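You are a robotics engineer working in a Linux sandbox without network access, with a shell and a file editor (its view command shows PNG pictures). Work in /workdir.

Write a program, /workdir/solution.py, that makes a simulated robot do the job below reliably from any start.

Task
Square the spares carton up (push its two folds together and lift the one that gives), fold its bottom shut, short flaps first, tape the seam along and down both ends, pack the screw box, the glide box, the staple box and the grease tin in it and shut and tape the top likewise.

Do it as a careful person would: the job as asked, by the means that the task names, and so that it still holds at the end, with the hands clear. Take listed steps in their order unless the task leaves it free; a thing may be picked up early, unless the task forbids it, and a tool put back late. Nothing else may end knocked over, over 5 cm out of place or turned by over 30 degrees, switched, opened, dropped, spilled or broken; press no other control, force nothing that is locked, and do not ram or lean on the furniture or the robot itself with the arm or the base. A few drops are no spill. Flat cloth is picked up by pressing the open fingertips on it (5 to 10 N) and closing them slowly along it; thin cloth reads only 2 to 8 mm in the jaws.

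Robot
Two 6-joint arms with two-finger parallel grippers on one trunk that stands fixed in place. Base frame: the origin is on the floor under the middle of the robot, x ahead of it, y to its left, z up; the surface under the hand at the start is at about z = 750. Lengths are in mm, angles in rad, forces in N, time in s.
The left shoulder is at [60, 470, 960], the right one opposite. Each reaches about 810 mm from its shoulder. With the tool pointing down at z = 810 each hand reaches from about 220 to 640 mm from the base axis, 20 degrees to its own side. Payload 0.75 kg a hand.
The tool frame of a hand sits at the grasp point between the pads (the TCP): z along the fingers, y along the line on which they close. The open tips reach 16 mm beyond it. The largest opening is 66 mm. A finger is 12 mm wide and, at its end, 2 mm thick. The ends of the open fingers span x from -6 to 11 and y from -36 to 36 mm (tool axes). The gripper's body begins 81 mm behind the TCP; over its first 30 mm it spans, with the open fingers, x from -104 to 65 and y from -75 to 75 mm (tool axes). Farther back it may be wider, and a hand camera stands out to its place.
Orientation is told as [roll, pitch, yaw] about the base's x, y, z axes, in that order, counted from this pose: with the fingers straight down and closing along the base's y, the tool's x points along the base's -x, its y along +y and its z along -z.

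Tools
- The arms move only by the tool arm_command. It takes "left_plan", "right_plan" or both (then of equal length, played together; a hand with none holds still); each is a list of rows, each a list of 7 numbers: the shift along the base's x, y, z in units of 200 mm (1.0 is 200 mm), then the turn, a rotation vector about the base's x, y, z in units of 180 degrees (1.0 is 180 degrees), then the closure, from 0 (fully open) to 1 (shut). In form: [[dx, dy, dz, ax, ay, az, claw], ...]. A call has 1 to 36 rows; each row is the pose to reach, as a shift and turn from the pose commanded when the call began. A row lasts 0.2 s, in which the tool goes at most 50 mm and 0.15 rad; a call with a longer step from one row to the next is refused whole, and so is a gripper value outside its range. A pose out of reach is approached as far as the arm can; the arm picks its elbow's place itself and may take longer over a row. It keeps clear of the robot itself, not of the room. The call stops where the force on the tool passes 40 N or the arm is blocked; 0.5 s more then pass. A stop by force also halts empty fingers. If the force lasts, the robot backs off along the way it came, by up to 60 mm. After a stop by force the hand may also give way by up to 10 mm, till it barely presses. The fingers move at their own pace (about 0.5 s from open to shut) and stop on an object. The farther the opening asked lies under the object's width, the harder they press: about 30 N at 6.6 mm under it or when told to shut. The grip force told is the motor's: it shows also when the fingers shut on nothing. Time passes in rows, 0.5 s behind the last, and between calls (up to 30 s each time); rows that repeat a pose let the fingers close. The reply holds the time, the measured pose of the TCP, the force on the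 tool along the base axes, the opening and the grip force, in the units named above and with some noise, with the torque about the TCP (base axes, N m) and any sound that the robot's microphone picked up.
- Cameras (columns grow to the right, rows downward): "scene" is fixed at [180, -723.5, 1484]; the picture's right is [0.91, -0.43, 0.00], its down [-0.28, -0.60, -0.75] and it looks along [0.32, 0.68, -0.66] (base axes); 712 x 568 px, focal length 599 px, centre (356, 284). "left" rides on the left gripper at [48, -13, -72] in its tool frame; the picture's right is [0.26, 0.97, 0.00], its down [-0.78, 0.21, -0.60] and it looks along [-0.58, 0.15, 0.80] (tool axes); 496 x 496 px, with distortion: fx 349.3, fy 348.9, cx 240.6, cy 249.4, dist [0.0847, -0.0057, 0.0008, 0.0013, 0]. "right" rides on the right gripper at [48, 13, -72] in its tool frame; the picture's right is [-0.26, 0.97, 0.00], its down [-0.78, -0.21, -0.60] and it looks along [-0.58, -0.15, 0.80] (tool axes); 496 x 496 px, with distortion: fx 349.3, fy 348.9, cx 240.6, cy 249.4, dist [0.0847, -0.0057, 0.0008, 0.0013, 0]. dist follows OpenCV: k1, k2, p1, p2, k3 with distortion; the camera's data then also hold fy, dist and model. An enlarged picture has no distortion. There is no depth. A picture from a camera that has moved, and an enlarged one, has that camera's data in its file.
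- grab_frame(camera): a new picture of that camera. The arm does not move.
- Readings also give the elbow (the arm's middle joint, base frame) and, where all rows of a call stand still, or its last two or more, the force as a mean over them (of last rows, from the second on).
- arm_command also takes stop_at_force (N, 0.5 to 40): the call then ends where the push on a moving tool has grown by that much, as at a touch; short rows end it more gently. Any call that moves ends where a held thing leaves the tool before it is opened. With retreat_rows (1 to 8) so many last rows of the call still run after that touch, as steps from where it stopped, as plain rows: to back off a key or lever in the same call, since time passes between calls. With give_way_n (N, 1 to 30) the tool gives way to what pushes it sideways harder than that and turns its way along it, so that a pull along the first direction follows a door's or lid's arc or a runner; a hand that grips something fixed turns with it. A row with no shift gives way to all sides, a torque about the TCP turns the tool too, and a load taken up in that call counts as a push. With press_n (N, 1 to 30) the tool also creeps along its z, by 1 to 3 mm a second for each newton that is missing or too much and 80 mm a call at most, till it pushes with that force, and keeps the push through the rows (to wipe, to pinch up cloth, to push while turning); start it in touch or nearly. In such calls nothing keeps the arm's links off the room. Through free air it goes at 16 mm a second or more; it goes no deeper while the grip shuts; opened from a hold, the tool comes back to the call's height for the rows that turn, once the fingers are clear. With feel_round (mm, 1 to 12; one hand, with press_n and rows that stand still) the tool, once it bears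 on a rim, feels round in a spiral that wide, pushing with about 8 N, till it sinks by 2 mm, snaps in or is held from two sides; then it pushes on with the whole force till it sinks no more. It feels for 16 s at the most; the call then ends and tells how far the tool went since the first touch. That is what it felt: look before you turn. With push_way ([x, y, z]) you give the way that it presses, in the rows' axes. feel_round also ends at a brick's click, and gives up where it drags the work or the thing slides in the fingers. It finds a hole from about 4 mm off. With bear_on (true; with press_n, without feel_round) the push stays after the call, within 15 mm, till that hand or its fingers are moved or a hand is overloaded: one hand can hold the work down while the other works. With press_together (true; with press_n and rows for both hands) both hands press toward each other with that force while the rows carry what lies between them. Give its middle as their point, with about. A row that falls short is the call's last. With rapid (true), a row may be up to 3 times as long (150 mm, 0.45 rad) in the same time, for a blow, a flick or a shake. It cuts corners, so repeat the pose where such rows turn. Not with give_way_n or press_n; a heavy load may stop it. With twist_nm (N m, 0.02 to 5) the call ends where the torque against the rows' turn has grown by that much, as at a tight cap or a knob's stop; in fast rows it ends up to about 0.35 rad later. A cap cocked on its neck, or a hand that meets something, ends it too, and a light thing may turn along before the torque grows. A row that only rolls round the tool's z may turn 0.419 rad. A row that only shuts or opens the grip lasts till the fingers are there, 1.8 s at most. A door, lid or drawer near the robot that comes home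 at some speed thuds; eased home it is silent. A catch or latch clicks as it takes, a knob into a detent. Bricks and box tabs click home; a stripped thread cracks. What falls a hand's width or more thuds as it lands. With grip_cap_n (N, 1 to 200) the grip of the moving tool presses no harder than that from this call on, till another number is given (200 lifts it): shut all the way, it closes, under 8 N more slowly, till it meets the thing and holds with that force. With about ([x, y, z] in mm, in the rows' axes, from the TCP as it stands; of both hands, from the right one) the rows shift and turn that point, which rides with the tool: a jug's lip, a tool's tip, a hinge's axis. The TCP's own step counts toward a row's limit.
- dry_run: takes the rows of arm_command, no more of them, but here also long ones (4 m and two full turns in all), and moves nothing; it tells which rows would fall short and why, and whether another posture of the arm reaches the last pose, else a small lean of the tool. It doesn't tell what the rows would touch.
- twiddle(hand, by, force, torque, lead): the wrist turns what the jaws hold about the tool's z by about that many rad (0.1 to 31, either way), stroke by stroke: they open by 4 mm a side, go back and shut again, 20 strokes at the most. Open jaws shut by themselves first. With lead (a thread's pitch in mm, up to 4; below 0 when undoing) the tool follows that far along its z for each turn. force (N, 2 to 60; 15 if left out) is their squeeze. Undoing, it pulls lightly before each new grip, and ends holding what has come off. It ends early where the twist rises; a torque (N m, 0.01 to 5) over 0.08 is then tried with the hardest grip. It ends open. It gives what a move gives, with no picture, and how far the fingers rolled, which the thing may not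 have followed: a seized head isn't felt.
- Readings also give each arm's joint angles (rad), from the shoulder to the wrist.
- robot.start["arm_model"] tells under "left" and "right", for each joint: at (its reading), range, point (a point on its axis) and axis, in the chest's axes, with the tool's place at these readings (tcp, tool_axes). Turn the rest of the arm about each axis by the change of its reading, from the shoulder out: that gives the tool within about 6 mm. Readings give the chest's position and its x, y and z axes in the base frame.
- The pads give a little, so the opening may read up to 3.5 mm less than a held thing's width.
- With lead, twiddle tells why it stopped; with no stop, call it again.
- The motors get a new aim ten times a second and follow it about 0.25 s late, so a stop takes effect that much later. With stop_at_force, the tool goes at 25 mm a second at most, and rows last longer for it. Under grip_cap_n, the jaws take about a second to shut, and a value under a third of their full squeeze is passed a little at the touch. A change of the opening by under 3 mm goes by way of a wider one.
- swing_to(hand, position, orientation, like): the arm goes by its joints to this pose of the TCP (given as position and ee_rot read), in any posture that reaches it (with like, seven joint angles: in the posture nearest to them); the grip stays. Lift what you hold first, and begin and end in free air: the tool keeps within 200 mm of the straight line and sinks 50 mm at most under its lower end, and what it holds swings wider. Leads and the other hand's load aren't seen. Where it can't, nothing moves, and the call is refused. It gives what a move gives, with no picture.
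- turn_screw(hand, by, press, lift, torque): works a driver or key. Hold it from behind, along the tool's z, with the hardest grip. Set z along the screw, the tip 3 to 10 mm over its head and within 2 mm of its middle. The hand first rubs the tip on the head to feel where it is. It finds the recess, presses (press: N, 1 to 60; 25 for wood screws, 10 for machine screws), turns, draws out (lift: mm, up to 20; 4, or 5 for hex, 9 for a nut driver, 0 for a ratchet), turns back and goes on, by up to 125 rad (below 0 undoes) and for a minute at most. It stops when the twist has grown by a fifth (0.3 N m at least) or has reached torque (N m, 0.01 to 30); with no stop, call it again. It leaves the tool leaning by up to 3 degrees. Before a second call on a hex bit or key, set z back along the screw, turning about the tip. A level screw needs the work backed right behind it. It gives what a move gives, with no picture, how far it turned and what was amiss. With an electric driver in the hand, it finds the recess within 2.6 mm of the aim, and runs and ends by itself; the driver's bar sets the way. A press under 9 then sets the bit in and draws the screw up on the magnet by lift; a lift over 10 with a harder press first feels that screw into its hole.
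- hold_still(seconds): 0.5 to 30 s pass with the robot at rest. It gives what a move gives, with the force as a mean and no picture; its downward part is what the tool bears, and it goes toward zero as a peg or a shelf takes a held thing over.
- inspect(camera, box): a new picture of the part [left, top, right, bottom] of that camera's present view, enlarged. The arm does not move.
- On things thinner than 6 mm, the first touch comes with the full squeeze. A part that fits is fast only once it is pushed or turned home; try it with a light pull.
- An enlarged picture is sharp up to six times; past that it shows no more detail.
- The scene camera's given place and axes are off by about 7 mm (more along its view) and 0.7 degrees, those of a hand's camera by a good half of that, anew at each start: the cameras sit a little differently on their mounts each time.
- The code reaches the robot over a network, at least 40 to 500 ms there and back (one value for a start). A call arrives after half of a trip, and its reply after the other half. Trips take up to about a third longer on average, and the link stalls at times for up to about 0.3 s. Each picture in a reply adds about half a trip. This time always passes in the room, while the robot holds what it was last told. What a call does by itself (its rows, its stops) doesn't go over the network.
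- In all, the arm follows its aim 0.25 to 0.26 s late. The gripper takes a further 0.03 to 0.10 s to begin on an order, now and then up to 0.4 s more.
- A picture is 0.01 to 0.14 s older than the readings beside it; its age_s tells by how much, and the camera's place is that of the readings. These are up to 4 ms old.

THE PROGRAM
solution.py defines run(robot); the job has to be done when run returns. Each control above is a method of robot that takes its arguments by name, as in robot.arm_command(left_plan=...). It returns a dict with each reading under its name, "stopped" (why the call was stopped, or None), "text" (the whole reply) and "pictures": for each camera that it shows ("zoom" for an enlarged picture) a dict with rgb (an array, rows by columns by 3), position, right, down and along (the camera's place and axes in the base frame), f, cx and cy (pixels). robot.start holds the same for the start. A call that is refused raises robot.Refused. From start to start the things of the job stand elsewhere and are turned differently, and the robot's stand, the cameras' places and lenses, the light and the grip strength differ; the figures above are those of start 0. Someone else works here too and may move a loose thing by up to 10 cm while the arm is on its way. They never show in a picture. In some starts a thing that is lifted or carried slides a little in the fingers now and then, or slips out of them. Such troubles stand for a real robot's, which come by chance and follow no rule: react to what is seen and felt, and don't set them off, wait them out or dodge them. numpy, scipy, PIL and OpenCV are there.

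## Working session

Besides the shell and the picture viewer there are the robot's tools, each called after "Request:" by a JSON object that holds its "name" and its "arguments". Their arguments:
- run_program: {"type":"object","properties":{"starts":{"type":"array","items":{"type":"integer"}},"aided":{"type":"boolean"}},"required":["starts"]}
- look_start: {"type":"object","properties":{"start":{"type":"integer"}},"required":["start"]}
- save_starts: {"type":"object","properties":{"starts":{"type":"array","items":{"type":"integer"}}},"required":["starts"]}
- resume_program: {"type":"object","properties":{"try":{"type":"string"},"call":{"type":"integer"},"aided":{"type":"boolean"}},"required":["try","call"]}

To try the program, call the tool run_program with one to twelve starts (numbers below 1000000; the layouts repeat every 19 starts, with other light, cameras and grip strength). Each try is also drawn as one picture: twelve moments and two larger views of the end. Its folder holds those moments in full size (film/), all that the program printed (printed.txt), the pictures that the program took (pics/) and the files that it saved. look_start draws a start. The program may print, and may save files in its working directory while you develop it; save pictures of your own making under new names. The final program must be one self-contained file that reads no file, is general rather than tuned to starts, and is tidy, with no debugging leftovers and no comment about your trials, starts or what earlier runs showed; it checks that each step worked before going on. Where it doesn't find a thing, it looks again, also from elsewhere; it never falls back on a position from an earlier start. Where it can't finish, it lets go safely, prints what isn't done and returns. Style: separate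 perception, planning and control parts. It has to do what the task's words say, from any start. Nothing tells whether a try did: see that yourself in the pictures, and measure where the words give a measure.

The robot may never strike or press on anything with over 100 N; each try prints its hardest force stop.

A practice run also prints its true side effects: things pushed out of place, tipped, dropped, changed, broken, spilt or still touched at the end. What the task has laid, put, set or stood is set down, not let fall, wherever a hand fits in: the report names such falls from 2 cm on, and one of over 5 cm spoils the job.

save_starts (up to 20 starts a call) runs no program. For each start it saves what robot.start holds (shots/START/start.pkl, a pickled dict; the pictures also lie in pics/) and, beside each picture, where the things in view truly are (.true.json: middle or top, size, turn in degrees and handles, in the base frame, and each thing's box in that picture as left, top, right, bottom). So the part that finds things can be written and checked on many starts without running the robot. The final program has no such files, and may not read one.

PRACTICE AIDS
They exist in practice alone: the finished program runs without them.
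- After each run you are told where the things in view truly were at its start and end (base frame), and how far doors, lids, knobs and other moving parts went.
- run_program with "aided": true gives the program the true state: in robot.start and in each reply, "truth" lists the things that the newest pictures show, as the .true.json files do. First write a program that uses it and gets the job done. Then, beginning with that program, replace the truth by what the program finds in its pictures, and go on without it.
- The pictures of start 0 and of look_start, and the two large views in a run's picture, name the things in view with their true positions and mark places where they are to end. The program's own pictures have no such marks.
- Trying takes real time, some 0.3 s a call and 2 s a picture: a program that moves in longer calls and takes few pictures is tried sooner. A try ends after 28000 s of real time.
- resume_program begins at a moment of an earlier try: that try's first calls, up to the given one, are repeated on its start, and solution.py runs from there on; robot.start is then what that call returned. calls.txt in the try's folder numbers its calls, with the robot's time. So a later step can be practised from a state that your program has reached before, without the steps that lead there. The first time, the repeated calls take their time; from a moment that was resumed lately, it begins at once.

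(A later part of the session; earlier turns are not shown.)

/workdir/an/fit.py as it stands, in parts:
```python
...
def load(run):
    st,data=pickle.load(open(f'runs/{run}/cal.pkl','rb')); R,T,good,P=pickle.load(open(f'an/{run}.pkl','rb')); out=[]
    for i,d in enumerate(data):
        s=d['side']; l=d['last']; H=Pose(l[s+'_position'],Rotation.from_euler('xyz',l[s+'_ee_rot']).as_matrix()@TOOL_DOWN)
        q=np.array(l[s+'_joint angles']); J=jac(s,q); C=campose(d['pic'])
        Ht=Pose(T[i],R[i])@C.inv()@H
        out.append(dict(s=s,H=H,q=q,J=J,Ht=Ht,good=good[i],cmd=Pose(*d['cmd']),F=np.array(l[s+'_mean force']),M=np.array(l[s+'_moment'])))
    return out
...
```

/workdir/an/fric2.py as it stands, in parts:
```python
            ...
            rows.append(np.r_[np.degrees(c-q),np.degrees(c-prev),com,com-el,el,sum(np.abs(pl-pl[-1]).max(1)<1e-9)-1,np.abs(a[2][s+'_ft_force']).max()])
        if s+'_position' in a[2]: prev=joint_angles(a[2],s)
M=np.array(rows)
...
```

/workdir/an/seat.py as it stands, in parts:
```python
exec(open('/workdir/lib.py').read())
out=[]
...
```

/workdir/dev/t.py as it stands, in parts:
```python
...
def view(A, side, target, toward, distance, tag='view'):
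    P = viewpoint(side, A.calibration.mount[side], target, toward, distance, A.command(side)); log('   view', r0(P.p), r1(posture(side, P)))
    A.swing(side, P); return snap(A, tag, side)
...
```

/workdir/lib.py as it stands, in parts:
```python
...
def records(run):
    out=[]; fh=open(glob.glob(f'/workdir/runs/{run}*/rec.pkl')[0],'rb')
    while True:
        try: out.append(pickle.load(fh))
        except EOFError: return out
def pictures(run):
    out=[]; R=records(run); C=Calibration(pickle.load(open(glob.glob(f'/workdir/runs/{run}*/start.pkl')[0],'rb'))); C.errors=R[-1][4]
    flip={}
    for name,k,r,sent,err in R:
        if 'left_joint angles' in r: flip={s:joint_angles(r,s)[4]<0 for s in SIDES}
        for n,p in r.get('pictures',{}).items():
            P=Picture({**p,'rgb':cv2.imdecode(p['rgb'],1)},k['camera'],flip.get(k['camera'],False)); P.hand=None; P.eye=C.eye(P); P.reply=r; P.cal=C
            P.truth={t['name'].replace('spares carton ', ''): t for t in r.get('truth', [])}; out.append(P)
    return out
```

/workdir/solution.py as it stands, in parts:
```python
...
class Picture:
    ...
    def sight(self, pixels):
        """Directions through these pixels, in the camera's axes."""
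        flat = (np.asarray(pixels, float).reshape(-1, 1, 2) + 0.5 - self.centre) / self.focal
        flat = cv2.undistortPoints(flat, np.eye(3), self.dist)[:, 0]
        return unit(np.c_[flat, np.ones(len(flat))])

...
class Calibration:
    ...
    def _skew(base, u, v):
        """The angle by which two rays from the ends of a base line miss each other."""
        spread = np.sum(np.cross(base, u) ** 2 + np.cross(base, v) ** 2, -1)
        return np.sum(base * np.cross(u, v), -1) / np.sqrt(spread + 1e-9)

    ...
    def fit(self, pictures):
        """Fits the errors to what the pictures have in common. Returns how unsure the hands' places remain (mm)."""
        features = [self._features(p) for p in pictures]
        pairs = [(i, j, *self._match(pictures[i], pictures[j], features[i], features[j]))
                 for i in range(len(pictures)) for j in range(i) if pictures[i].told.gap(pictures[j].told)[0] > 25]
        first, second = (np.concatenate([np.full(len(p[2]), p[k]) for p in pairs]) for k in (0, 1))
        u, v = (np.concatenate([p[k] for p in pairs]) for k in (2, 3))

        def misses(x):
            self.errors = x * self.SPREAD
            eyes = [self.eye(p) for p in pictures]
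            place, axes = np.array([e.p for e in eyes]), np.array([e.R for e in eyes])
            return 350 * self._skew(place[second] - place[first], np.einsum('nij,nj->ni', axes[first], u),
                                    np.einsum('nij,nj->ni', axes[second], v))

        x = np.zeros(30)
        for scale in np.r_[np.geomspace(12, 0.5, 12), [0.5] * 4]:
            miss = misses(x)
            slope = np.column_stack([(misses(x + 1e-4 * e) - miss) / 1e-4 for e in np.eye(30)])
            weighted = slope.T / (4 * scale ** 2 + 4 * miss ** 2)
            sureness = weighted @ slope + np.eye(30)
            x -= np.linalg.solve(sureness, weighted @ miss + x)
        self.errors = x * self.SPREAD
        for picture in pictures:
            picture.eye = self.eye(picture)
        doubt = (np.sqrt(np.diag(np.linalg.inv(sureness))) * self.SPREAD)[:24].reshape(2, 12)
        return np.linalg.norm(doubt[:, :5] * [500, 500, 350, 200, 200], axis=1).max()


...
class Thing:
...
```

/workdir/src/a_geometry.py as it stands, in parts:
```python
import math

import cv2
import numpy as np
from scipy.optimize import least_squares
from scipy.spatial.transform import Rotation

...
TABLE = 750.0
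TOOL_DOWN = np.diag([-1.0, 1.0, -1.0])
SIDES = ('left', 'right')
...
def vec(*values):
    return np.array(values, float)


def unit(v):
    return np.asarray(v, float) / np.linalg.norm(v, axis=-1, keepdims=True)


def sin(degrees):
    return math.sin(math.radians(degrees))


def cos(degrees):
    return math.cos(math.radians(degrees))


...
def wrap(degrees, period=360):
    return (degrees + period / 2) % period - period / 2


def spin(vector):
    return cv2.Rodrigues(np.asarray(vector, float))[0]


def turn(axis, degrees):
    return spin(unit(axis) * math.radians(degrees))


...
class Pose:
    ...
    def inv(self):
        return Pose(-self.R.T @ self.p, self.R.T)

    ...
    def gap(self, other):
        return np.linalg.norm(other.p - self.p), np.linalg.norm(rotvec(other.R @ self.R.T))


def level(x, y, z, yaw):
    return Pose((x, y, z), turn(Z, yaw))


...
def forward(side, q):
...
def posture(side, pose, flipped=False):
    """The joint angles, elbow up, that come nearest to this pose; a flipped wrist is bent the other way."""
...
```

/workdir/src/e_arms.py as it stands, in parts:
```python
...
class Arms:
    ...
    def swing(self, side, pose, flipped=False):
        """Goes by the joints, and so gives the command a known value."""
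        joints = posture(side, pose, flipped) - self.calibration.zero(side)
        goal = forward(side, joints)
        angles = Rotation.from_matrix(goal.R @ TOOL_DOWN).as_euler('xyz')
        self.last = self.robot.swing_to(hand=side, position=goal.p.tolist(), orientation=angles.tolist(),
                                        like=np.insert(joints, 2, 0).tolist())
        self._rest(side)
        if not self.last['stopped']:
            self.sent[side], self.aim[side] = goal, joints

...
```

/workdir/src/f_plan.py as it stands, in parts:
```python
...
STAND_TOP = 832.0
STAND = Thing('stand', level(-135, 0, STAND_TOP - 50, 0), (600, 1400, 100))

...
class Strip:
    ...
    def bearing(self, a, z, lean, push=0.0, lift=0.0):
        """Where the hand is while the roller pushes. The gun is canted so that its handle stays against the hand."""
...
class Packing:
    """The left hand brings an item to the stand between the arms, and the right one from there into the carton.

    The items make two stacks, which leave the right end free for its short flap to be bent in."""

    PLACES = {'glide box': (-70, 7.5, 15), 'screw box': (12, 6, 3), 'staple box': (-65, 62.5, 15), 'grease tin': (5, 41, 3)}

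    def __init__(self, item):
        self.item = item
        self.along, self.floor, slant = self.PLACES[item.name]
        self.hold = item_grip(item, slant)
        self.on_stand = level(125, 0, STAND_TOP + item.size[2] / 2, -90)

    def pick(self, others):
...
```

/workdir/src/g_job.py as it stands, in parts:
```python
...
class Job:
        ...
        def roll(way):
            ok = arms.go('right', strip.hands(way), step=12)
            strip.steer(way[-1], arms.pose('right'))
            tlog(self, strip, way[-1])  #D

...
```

```bash
cd /workdir && mkdir -p old && cp -r src old/src_069 && cat > src/b_camera.py <<'E'
# ======================================================================================
# Perception: cameras and their calibration
# ======================================================================================

# For each colour: its hue, by how much that may differ, and its least saturation.
COLOURS = {'card': (33, 11, 0.27), 'orange': (32, 9, 0.56), 'red': (3, 11, 0.45),
           'yellow': (46, 8, 0.5), 'green': (133, 30, 0.3), 'blue': (217, 16, 0.4)}
FINGER_SHAPE = np.array([(x, y, z) for xs, ys, z in (((-4, 10), (-1, 3), 17), ((-23, 30), (-1, 22), -55)) for x in xs for y in ys], float)


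def read_pose(reply, side):
    R = Rotation.from_euler('xyz', reply[side + '_ee_rot']).as_matrix() @ TOOL_DOWN
    return Pose(reply[side + '_position'], R)


def joint_angles(reply, side):
    return np.delete(np.array(reply[side + '_joint angles'], float), 2)


def camera_pose(data):
    """A camera's pose: x right, y down, z along the view."""
    return Pose(data['position'], Rotation.from_matrix(np.column_stack([data['right'], data['down'], data['along']])).as_matrix())


def sample(image, pixels):
    """The image's values at these places, and 0 outside it."""
    places = np.nan_to_num(pixels, nan=-9.0).clip(-9, 9999).astype(np.float32).reshape(-1, 2)
    places = np.resize(places, (len(places) // 1024 + 1, 1024, 2))
    return cv2.remap(image, places, None, cv2.INTER_LINEAR).ravel()[:pixels.size // 2].reshape(pixels.shape[:-1])


def fill(image, corners, value=1):
    cv2.fillConvexPoly(image, np.round(8 * cv2.convexHull(corners.clip(-3e3, 3e3).astype(np.float32))).astype(np.int32), value, shift=3)


class Picture:
    """A hand camera's picture without its distortion. Clear marks where neither a finger nor the frame is."""

    def __init__(self, data, side, joints, opening):
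        self.side, self.joints, self.opening = side, joints, opening
        self.focal, self.centre = vec(data['f'], data.get('fy', data['f'])), vec(data['cx'], data['cy']) - 0.5
        lens = np.array([[self.focal[0], 0, self.centre[0]], [0, self.focal[1], self.centre[1]], [0, 0, 1]])
        dist = np.array(data['dist'] if data.get('dist') is not None else np.zeros(5), float)
        self.rgb = cv2.undistort(np.ascontiguousarray(data['rgb'][:, :, :3]), lens, dist)
        self.framed = cv2.undistort(np.ones(self.rgb.shape[:2], np.float32), lens, dist) > 0.99
        self.eye = self.clear = None
        self.cast, self.paints = np.ones(3, np.float32), {}

    def place(self, hand, eye, cast):
        self.eye, self.cast, self.paints = eye, cast, {}
        clear = self.framed.astype(np.uint8)
        for way in (-1, 1):
            fill(clear, self.project(hand @ ((FINGER_SHAPE + (0, self.opening / 2, 0)) * (1, way, 1)), nearest=3), 0)
        self.clear = cv2.erode(clear, np.ones((7, 7), np.uint8), borderValue=0).astype(np.float32)

    def project(self, points, nearest=None):
        """Pixel places of points in the base frame; NaN for those behind the camera, unless they are to count as nearest."""
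        q = (np.asarray(points, float) - self.eye.p) @ self.eye.R
        depth = np.maximum(q[..., 2:], nearest) if nearest else np.where(q[..., 2:] > 10, q[..., 2:], np.nan)
        return q[..., :2] / depth * self.focal + self.centre

    def sight(self, pixels):
        """Directions through these pixels, in the camera's axes."""
        return unit(np.c_[(pixels - self.centre) / self.focal, np.ones(len(pixels))])

    def paint(self, colour):
        """How surely each pixel has this colour, and how much of it."""
        if colour not in self.paints:
            rgb = cv2.GaussianBlur(self.rgb.astype(np.float32), (0, 0), 0.6) / self.cast
            hue, saturation, value = cv2.split(cv2.cvtColor(rgb, cv2.COLOR_RGB2HSV))
            wanted, leeway_of_hue, least = COLOURS[colour]
            amount = saturation * value
            right_hue = np.clip(1.5 - np.abs(wrap(hue - wanted)) / (leeway_of_hue + 70 / (amount + 4)), 0, 0.7) / 0.7
            sure = right_hue * np.clip(0.5 + (saturation - least) / 0.12, 0, 1) * np.clip(amount / 4 - 1, 0, 1)
            self.paints[colour] = sure.astype(np.float32), (amount * right_hue).astype(np.float32)
        return self.paints[colour]


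class Calibration:
    """The zero errors of the joints, and the mounting errors and colour casts of the hands' cameras."""

    SPREAD = np.tile(np.r_[np.radians([1.2, 0.35, 0.35, 3, 2, 4]), 3, 3, 8, np.radians([0.4] * 3)], 2)

    def __init__(self, start):
        self.errors = np.zeros(24)
        self.mount = {side: read_pose(start, side).inv() @ camera_pose(start['pictures'][side]) for side in SIDES}
        self.cast = {side: np.ones(3, np.float32) for side in SIDES}

    def zero(self, side):
        return self.errors[12 * SIDES.index(side):][:6]

    def hand(self, side, joints):
        return forward(side, joints + self.zero(side))

    def eye(self, picture):
        seat = self.errors[12 * SIDES.index(picture.side) + 6:]
        return self.hand(picture.side, picture.joints) @ self.mount[picture.side] @ Pose(seat[:3], spin(seat[3:6]))

    def place(self, picture):
        picture.place(self.hand(picture.side, picture.joints), self.eye(picture), self.cast[picture.side])
        return picture

    @staticmethod
    def _features(picture):
        grey = cv2.cvtColor(picture.rgb, cv2.COLOR_RGB2GRAY)
        grey = (255 * (grey / 255.0) ** 0.7).astype(np.uint8)
        spots, looks = cv2.SIFT_create(2500, contrastThreshold=0.015).detectAndCompute(grey, picture.clear.astype(np.uint8))
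        if looks is None or len(spots) < 2:
            return np.zeros((2, 3)) + Z, np.zeros((2, 128), np.float32)
        return picture.sight(np.array([s.pt for s in spots]) - 0.25), np.sqrt(looks / looks.sum(1, keepdims=True))

    @staticmethod
    def _skew(base, u, v):
        """The angle by which two rays from the ends of a base line miss each other."""
        spread = np.sum(np.cross(base, u) ** 2 + np.cross(base, v) ** 2, -1)
        return np.sum(base * np.cross(u, v), -1) / np.sqrt(spread + 1e-9)

    def _match(self, first, second, features_1, features_2):
        likeness = features_1[1] @ features_2[1].T
        best, back = likeness.argmax(1), likeness.argmax(0)
        distance = np.sqrt(np.maximum(2 + 2 * np.partition(-likeness, 1, axis=1)[:, :2], 0))
        sure = np.flatnonzero((back[best] == np.arange(len(best))) & (distance[:, 0] < 0.78 * distance[:, 1]))
        u, v = features_1[0][sure], features_2[0][best[sure]]
        skew = self._skew(second.eye.p - first.eye.p, u @ first.eye.R.T, v @ second.eye.R.T)
        near = (np.abs(skew) < 0.1) & (np.linalg.norm(u - v, axis=1) > 0.01)
        u, v = u[near], v[near]
        if len(u) >= 12:
            _, fits = cv2.findEssentialMat(u[:, :2] / u[:, 2:], v[:, :2] / v[:, 2:], np.eye(3), cv2.RANSAC, 0.99, 0.004, 300)
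            if fits is not None and fits.sum() >= 10:
                keep = np.flatnonzero(fits)
                keep = keep[::len(keep) // 60 + 1]
                return u[keep], v[keep]
        return u[:0], v[:0]

    def _balance(self, pictures):
        """Takes the dull, dark parts of the pictures for grey."""
        for side in SIDES:
            pixels = np.concatenate([p.rgb[::4, ::4].reshape(-1, 3) for p in pictures if p.side == side]).astype(np.float32)
            grey = pixels[(np.ptp(pixels, axis=1) < 0.22 * pixels.max(1)) & (np.abs(pixels[:, 1] - 65) < 40)].mean(0)
            self.cast[side] = grey / grey[1]

    def fit(self, pictures):
        """Fits the errors to what the pictures have in common. Returns how unsure the hands' places remain (mm)."""
        features = [self._features(p) for p in pictures]
        pairs = [(i, j, *self._match(pictures[i], pictures[j], features[i], features[j]))
                 for i in range(len(pictures)) for j in range(i) if pictures[i].eye.gap(pictures[j].eye)[0] > 25]
        first, second = (np.concatenate([np.full(len(p[2]), p[k]) for p in pairs]) for k in (0, 1))
        u, v = (np.concatenate([p[k] for p in pairs]) for k in (2, 3))

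        def misses(x):
            self.errors = x * self.SPREAD
            eyes = [self.eye(p) for p in pictures]
            place, axes = np.array([e.p for e in eyes]), np.array([e.R for e in eyes])
            return 350 * self._skew(place[second] - place[first], np.einsum('nij,nj->ni', axes[first], u),
                                    np.einsum('nij,nj->ni', axes[second], v))

        x, unity = np.zeros(24), np.eye(24)
        for scale in np.r_[np.geomspace(12, 0.5, 12), [0.5] * 4]:
            miss = misses(x)
            slope = np.column_stack([(misses(x + 1e-4 * e) - miss) / 1e-4 for e in unity])
            weighted = slope.T / (4 * scale ** 2 + 4 * miss ** 2)
            sureness = weighted @ slope + unity
            x -= np.linalg.solve(sureness, weighted @ miss + x)
        self.errors = x * self.SPREAD
        self._balance(pictures)
        for picture in pictures:
            self.place(picture)
        doubt = (np.sqrt(np.diag(np.linalg.inv(sureness))) * self.SPREAD).reshape(2, 12)
        return np.linalg.norm(doubt[:, :5] * [500, 500, 350, 200, 200], axis=1).max()


E
cat > src/c_things.py <<'E'
# ======================================================================================
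# Perception: the shapes of the things, as convex parts of one colour each
# ======================================================================================

LENGTH, WIDTH, CARD = 220.0, 150.0, 3.5
ITEMS = {'glide box': ('green', (70, 52, 55)), 'screw box': ('blue', (75, 50, 35)),
         'staple box': ('yellow', (80, 45, 28)), 'grease tin': ('red', (52, 52, 40))}


def block(size, middle=(0, 0, 0)):
    return np.array([(x, y, z) for x in (-0.5, 0.5) for y in (-0.5, 0.5) for z in (-0.5, 0.5)]) * size + middle


def drum(radius, height, middle=(0, 0, 0)):
    return np.array([(radius * cos(a), radius * sin(a), z) for a in range(0, 360, 15) for z in (-height / 2, height / 2)]) + middle


class Shape:
    """A thing's state holds x, y, the height of what it rests on, its yaw, and what else may change about it.

    Spread tells how far each of these may be from what was guessed; match is the share of its outline that was seen."""

    spread = vec(30, 30, 1.5, 15)
    match = doubt = 0.0

    def __init__(self, *state):
        self.state = vec(*state)

    def like(self, state):
        other = copy.copy(self)
        other.state = np.array(state, float)
        return other

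    def moved(self, pose):
        return self.like([*pose.p[:2], self.state[2], pose.yaw, *self.state[4:]])

    @property
    def pose(self):
        return level(*self.state[:2], self.state[2] + self.size[2] / 2, self.state[3])


class Item(Shape):
    def __init__(self, name, x, y, floor, yaw=0, size=None):
        super().__init__(x, y, floor, yaw)
        self.name, self.round = name, name == 'grease tin'
        self.colour, self.size = ITEMS[name][0], vec(*(size or ITEMS[name][1]))

    def parts(self):
        return [(self.colour, self.pose @ (drum(self.size[0] / 2, self.size[2]) if self.round else block(self.size)))]


class Carton(Shape):
    """The carton, with x along its seam toward the right hand. Where it lies, its upper flaps are those near the robot.

    Its state goes on with the angle between its walls, and those by which the left, right, far and near upper flaps
    are folded in. The lower flaps are all open or all shut."""

    def __init__(self, x, y, yaw, lying, lower_shut, corner=90, flaps=(0, 0, 0, 0)):
        super().__init__(x, y, TABLE, yaw, corner, *flaps)
        self.lying, self.lower_shut = lying, lower_shut

    @property
    def corner(self):
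        return self.state[4]

    @property
    def flaps(self):
        return self.state[5:]

    @property
    def spread(self):
        flat = self.corner < 10
        return vec(30, 30, 1, 15, 1 if flat or self.lower_shut else 6, *[0.3 if flat else 1 if flap > 80 else 8 for flap in self.flaps])

    @property
    def size(self):
        return vec(LENGTH + 2 * CARD, WIDTH + 2 * CARD, WIDTH * sin(self.corner) + 2 * CARD if self.lying else 99.5 if self.lower_shut else 250)

    def with_flaps(self, short, long):
        return self.like([*self.state[:5], short, short, long, long])

    def rolled(self):
        """The carton after its near side has been rolled to the top."""
        if self.lying:
            return Carton(*self.state[[0, 1, 3]], False, self.lower_shut, self.corner)
        return Carton(*self.state[[0, 1, 3]], True, self.flaps.min() > 70)

    def parts(self):
        pose, side = self.pose @ Pose(R=turn(X, 90 * self.lying)), vec(cos(self.corner), sin(self.corner), 0)
        walls = [(-LENGTH / 2 * X, side), (LENGTH / 2 * X, -side), (WIDTH / 2 * side, X), (-WIDTH / 2 * side, -X)]
        parts = []
        for (middle, along), flap, (width, hinge, length) in zip(walls, self.flaps, [(WIDTH, 44.5, 75)] * 2 + [(LENGTH, 48, 77)] * 2):
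            wall = pose @ level(*middle, bearing(along)) @ Pose((0, CARD / 2, 0))
            parts.append(wall @ block((width, CARD, 2 * hinge)))
            for up, angle in ((1, flap), (-1, 90 * self.lower_shut)):
                parts.append(wall @ Pose((0, 0, up * hinge), turn(X, up * angle)) @ block((width - 3, CARD, length), (0, 0, up * length / 2)))
        return [('card', part) for part in parts]


class Gun(Shape):
    """The tape gun on its side; its place is that of its roll. Its own frame lies in the roller, with x toward the nose."""

    ROLL = vec(-105.5, 58, 0)
    PARTS = [('orange', drum(55, 48, ROLL)), ('red', block((125, 22, 32), (-232.5, 33, 0)))]
    size = vec(110, 110, 58)

    @property
    def frame(self):
        return self.pose @ Pose(-self.ROLL)

    def parts(self):
        return [(colour, self.frame @ part) for colour, part in self.PARTS]


class HeldGun(Gun):
    """The gun in a hand; its state is the shift and the turn (in degrees) by which it differs from the hold it should have."""

    spread = vec(6, 1.5, 4, 3, 4, 2)

    def __init__(self, hand, hold):
        super().__init__(*np.zeros(6))
        self.hand, self.usual = hand, hold

    @property
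    def hold(self):
        return Pose(self.usual.p + self.state[:3], spin(np.radians(self.state[3:])) @ self.usual.R)

    @property
    def frame(self):
        return self.hand @ self.hold.inv()


# ======================================================================================
# Perception: fitting a shape's outline to the pictures
# ======================================================================================

class Outline:
    """Points on a shape's outline where a picture can show it, with the outward direction there."""

    def __init__(self, parts, picture, spacing=6.0):
        self.picture = picture
        covered, first, rows = np.zeros(picture.clear.shape, np.float32), 0, [np.zeros((0, 6))]
        for number, (_, corners) in enumerate(parts):
            pixels = picture.project(corners)
            if np.abs(pixels).max() < 3e3:
                fill(covered, pixels)
                ring = cv2.convexHull(pixels.astype(np.float32), returnPoints=False)[:, 0]
                lengths = np.linalg.norm(pixels[np.roll(ring, -1)] - pixels[ring], axis=1)
                run = np.arange(spacing / 2, lengths.sum(), spacing)
                edge = np.searchsorted(np.cumsum(lengths), run)
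                a, b, share = ring[edge], np.roll(ring, -1)[edge], 1 - (np.cumsum(lengths)[edge] - run) / lengths[edge]
                depths = (corners - picture.eye.p) @ picture.eye.R[:, 2]
                share = share * depths[a] / (share * depths[a] + (1 - share) * depths[b])
                rows.append(np.c_[a + first, b + first, share, unit(pixels[b] - pixels[a])[:, ::-1] * (1, -1), np.full(len(a), number)])
            first += len(corners)
        self.rows = np.concatenate(rows)
        pixels = picture.project(self.points(parts))
        self.rows = self.rows[(sample(covered, pixels + 2.5 * self.outward) < 0.3) & (sample(picture.clear, pixels) > 0.5)]
        self.colours = np.array([colour for colour, _ in parts])[self.rows[:, 5].astype(int)]

    @property
    def outward(self):
        return self.rows[:, 3:5]

    def points(self, parts):
        corners = np.concatenate([part for _, part in parts])
        a, b = corners[self.rows[:, 0].astype(int)], corners[self.rows[:, 1].astype(int)]
        return a + (b - a) * self.rows[:, 2:3]

    def across(self, parts):
        """Where the points lie along their outward directions."""
        return np.sum(self.picture.project(self.points(parts), nearest=10) * self.outward, 1)

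    def paint(self, pixels, kind=0):
        values = np.zeros(pixels.shape[:-1], np.float32)
        for colour in set(self.colours):
            values[self.colours == colour] = sample(self.picture.paint(colour)[kind], pixels[self.colours == colour])
        return values

    def edges(self, parts, reach):
        """How far outside each point its colour ends, in pixels, and how plainly."""
        steps, rows = np.arange(-reach - 4, reach + 5), np.arange(len(self.rows))
        pixels = self.picture.project(self.points(parts))[:, None] + steps[:, None] * self.outward[:, None]
        sure, amount, clear = self.paint(pixels), self.paint(pixels, 1), sample(self.picture.clear, pixels)
        drop = (np.maximum(sure[:, 1:-7], sure[:, 2:-6]) + sure[:, 3:-5]) / 2 - (sure[:, 6:-2] + sure[:, 7:-1] + sure[:, 8:]) / 3
        drop *= clear[:, 7:-1] * clear[:, 2:-6]
        best = np.argmax(drop - 0.3 * np.abs(steps[4:-4]) / reach, axis=1)
        near = best[:, None] + np.arange(1, 7)
        fall = np.maximum(amount[rows[:, None], near] - amount[rows[:, None], near + 1], 0) ** 2 + 1e-6
        return np.sum(fall * (steps[near] + 0.5), 1) / fall.sum(1), np.clip(2 * drop[rows, best] - 0.4, 0, 1)


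def refine(guess, pictures, reaches=(14, 10, 6, 4, 3, 3)):
    """The shape whose outline lies on the edges in the pictures."""
    shape, spread = guess, guess.spread
    unity = np.eye(len(spread))
    for reach in reaches:
        parts = shape.parts()
        outlines = [outline for outline in (Outline(parts, picture) for picture in pictures) if len(outline.rows) > 3]
        if not outlines:
            return guess
        gaps, plain = np.concatenate([outline.edges(parts, reach) for outline in outlines], axis=1)
        places = [np.concatenate([outline.across(moved) for outline in outlines])
                  for moved in [parts] + [shape.like(shape.state + 0.01 * spread * e).parts() for e in unity]]
        slope, x, step = (np.column_stack(places[1:]) - places[0][:, None]) / 0.01, (shape.state - guess.state) / spread, 0 * spread
        for _ in range(4):
            weighted = slope.T * plain / (reach ** 2 / 2 + 4 * (gaps - slope @ step) ** 2)
            sureness = weighted @ slope + unity
            step = np.linalg.solve(sureness, weighted @ gaps - x)
        shape = shape.like(shape.state + step * spread)
    shape.match = np.sum(plain * (np.abs(gaps - slope @ step) < 2.2)) / (len(plain) + 3)
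    shape.doubt = np.linalg.norm((np.sqrt(np.diag(np.linalg.inv(sureness))) * spread)[:2])
    return shape


def search(guess, pictures, yaws, reach=36, step=6):
    """The shape, shifted and turned, that has most of its colour inside its outline and least outside."""
    shifts = np.array([(x, y, 0) for x in range(-reach, reach + 1, step) for y in range(-reach, reach + 1, step)])
    best = (-np.inf, guess)
    for yaw in yaws:
        shape = guess.like(guess.state + yaw * np.eye(len(guess.state))[3])
        parts, total, count = shape.parts(), 0, 10
        for outline in (Outline(parts, picture, 12.0) for picture in pictures):
            pixels = outline.picture.project(outline.points(parts)[:, None] + shifts)
            inner, outer = (outline.paint(pixels + k * outline.outward[:, None]) for k in (-2.0, 5.0))
            clear = sample(outline.picture.clear, pixels)
            inner = np.maximum(inner, outline.paint(pixels - 5.0 * outline.outward[:, None]))
            total, count = total + np.sum(clear * (inner - outer), 0), count + clear.sum(0)
        score = total / count - 2e-4 * np.linalg.norm(shifts, axis=1)
        if score.max() > best[0]:
            best = (score.max(), shape.moved(shape.pose + shifts[score.argmax()]))
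    return best[1]


def spots(colour, z, size, pictures, count=4):
    """The places at this height, within reach, round which the pictures show most of this colour."""
    grid = np.stack([*np.meshgrid(np.arange(60, 680, 5.0), np.arange(-800, 700, 5.0)), np.full((300, 124), z)], -1)
    total, seen = np.zeros(grid.shape[:2], np.float32), 0.3
    for picture in pictures:
        pixels = picture.project(grid)
        total, seen = total + sample(picture.paint(colour)[0] * picture.clear, pixels), seen + sample(picture.clear, pixels)
    share = cv2.GaussianBlur(total / seen, (0, 0), size / 15)
    peaks = (share == cv2.dilate(share, np.ones((9, 9), np.uint8))) & (share > 0.08)
    return grid[peaks][np.argsort(-share[peaks])][:count]


def best_fit(guesses, pictures, yaws, enough=0.6):
    """The first of these guesses that the pictures bear out well, else the best one that they bear out at all."""
    best = None
    for guess in guesses:
        shape = refine(search(guess, pictures, yaws), pictures)
        if shape.match > (best.match if best else enough) and shape.doubt < 4:
            best = shape
            if best.match > 0.8:
                break
    return best


E
sed -i '1s/^import math/import copy\nimport math/' src/a_geometry.py
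python3 - <<'E'
p='/workdir/lib.py'; s=open(p).read()
a=s.index('def pictures(')
s=s[:a]+'''def pictures(run):
    out=[]; R=records(run); C=Calibration(pickle.load(open(glob.glob(f'/workdir/runs/{run}*/start.pkl')[0],'rb'))); C.errors=R[-1][4][:24]
    last=None
    for i,(name,k,r,sent,err) in enumerate(R):
        if 'left_joint angles' in r: last=r
        for n,p in r.get('pictures',{}).items():
            side=k['camera']
            if side not in SIDES or last is None: continue
            q=posture(side,camera_pose(p)@C.mount[side].inv(),joint_angles(last,side)[4]<0)
            P=Picture({**p,'rgb':cv2.imdecode(p['rgb'],1)},side,q,last[side+'_opening']); P.reply=r; P.cal=C; P.call=i; P.last=last
            P.truth={t['name'].replace('spares carton ', ''): t for t in r.get('truth', [])}; out.append(P)
    try: C._balance(out[:16])
    except Exception: pass
    C.cast={s:np.nan_to_num(c,nan=1) for s,c in C.cast.items()}
    for P in out: C.place(P)
    return out
def draw(shape,pic,k=1):
    im=cv2.resize(pic.rgb,None,fx=k,fy=k,interpolation=cv2.INTER_CUBIC); im[cv2.resize(pic.clear,None,fx=k,fy=k)<.5]//=2; im[cv2.resize(pic.clear,None,fx=k,fy=k)<.5,2]+=40
    for sh in shape if isinstance(shape,list) else [shape]:
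        if sh is None: continue
        parts=sh.parts(); o=Outline(parts,pic)
        if len(o.rows)==0: continue
        g,pl=o.edges(parts,3)
        for p,gg,w in zip(pic.project(o.points(parts)),g,pl): cv2.circle(im,tuple(np.round(((p+.5)*k-.5)*4).astype(int)),5,(0,255,0) if w>.5 and abs(gg)<2.2 else (255,0,255),-1,shift=2)
    return im
'''
open(p,'w').write(s)
p='/workdir/src/f_plan.py'; s=open(p).read()
s=s.replace("STAND = Thing('stand', level(-135, 0, STAND_TOP - 50, 0), (600, 1400, 100))","STAND = SimpleNamespace(pose=level(-135, 0, STAND_TOP - 50, 0), size=vec(600, 1400, 100))")
open(p,'w').write(s)
p='/workdir/src/a_geometry.py'; s=open(p).read()
s=s.replace("import math\n","import math\nfrom types import SimpleNamespace\n").replace("from scipy.optimize import least_squares\n","")
open(p,'w').write(s)
E
cat > /tmp/q.py <<'E'
exec(open('lib.py').read())
P=pictures('057_start6')[:16]; T={}
for p in P: T.update(p.truth)
print(P[0].reply.keys())
t=time.time(); e0=P[0].cal.errors.copy(); C=P[0].cal; C.errors=np.zeros(24); [C.place(p) for p in P]; print(C.fit(P), time.time()-t); print(((C.errors-e0)/C.SPREAD).round(2))
t=time.time(); S=spots('card',756,220,P); print(S)
F=best_fit([Carton(*s[:2],-90,True,False,2) for s in S],P,range(-24,25,8)); print(F.state,F.match,F.doubt,time.time()-t, F.pose@vec(-75,0,0),T['spares carton']['centre'],T['spares carton']['yaw'])
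out=[F]
for n,(c,size) in ITEMS.items():
    t=time.time(); S=spots(c,753+size[2]*.7,55,P)
    I=best_fit([Item(n,*s[:2],753.5) for s in S],P,[0] if 'tin' in n else range(0,180,15)); out.append(I)
    print(n,S[:,:2].tolist(),I and (I.state,round(I.match,2),round(I.doubt,2)),T[n]['centre'],T[n]['yaw'],round(time.time()-t,1))
grid([draw(out,P[i]) for i in (2,3,4,5,10,13,14,15)],4)
E
python3 /tmp/q.py
```

```text
dict_keys(['stopped', 'taken', 'truth', 'pictures'])
0.734389537026988 7.745669364929199
[-0.01 -0.02  0.04  0.   -0.    0.    0.03 -0.01  0.01 -0.   -0.03 -0.03  0.01  0.03 -0.05 -0.    0.   -0.   -0.02 -0.03  0.   -0.03  0.    0.  ]
[[ 435. -270.  756.]
 [ 575. -735.  756.]
 [ 215. -705.  756.]
 [ 615.  410.  756.]]
[ 434.06 -273.22  753.73  -89.38    1.92    0.11    0.01    0.09   -0.  ] 0.9750981705857996 0.21831090635475228 1.2807111740112305 [ 433.25 -198.23  759.74] [429.0, -200.0, 752.0] -90.0
glide box [[370.0, 90.0]] (array([360.34,  80.04, 755.41,  76.81]), np.float64(0.67), np.float64(0.42)) [361.0, 78.0, 781.0] 166.0 0.7
screw box [[225.0, 480.0], [475.0, 190.0], [460.0, 140.0]] (array([475.26, 159.76, 755.98,  76.57]), np.float64(0.62), np.float64(0.49)) [475.0, 156.0, 771.0] 166.0 1.2
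staple box [[395.0, 210.0], [380.0, 145.0]] None [386.0, 177.0, 768.0] 166.0 1.0
grease tin [[380.0, -650.0], [510.0, -690.0], [450.0, 55.0], [675.0, 480.0]] (array([450.19,  58.84, 755.69,   0.95]), np.float64(0.77), np.float64(0.5)) [450.0, 55.0, 774.0] 166.0 0.9
```

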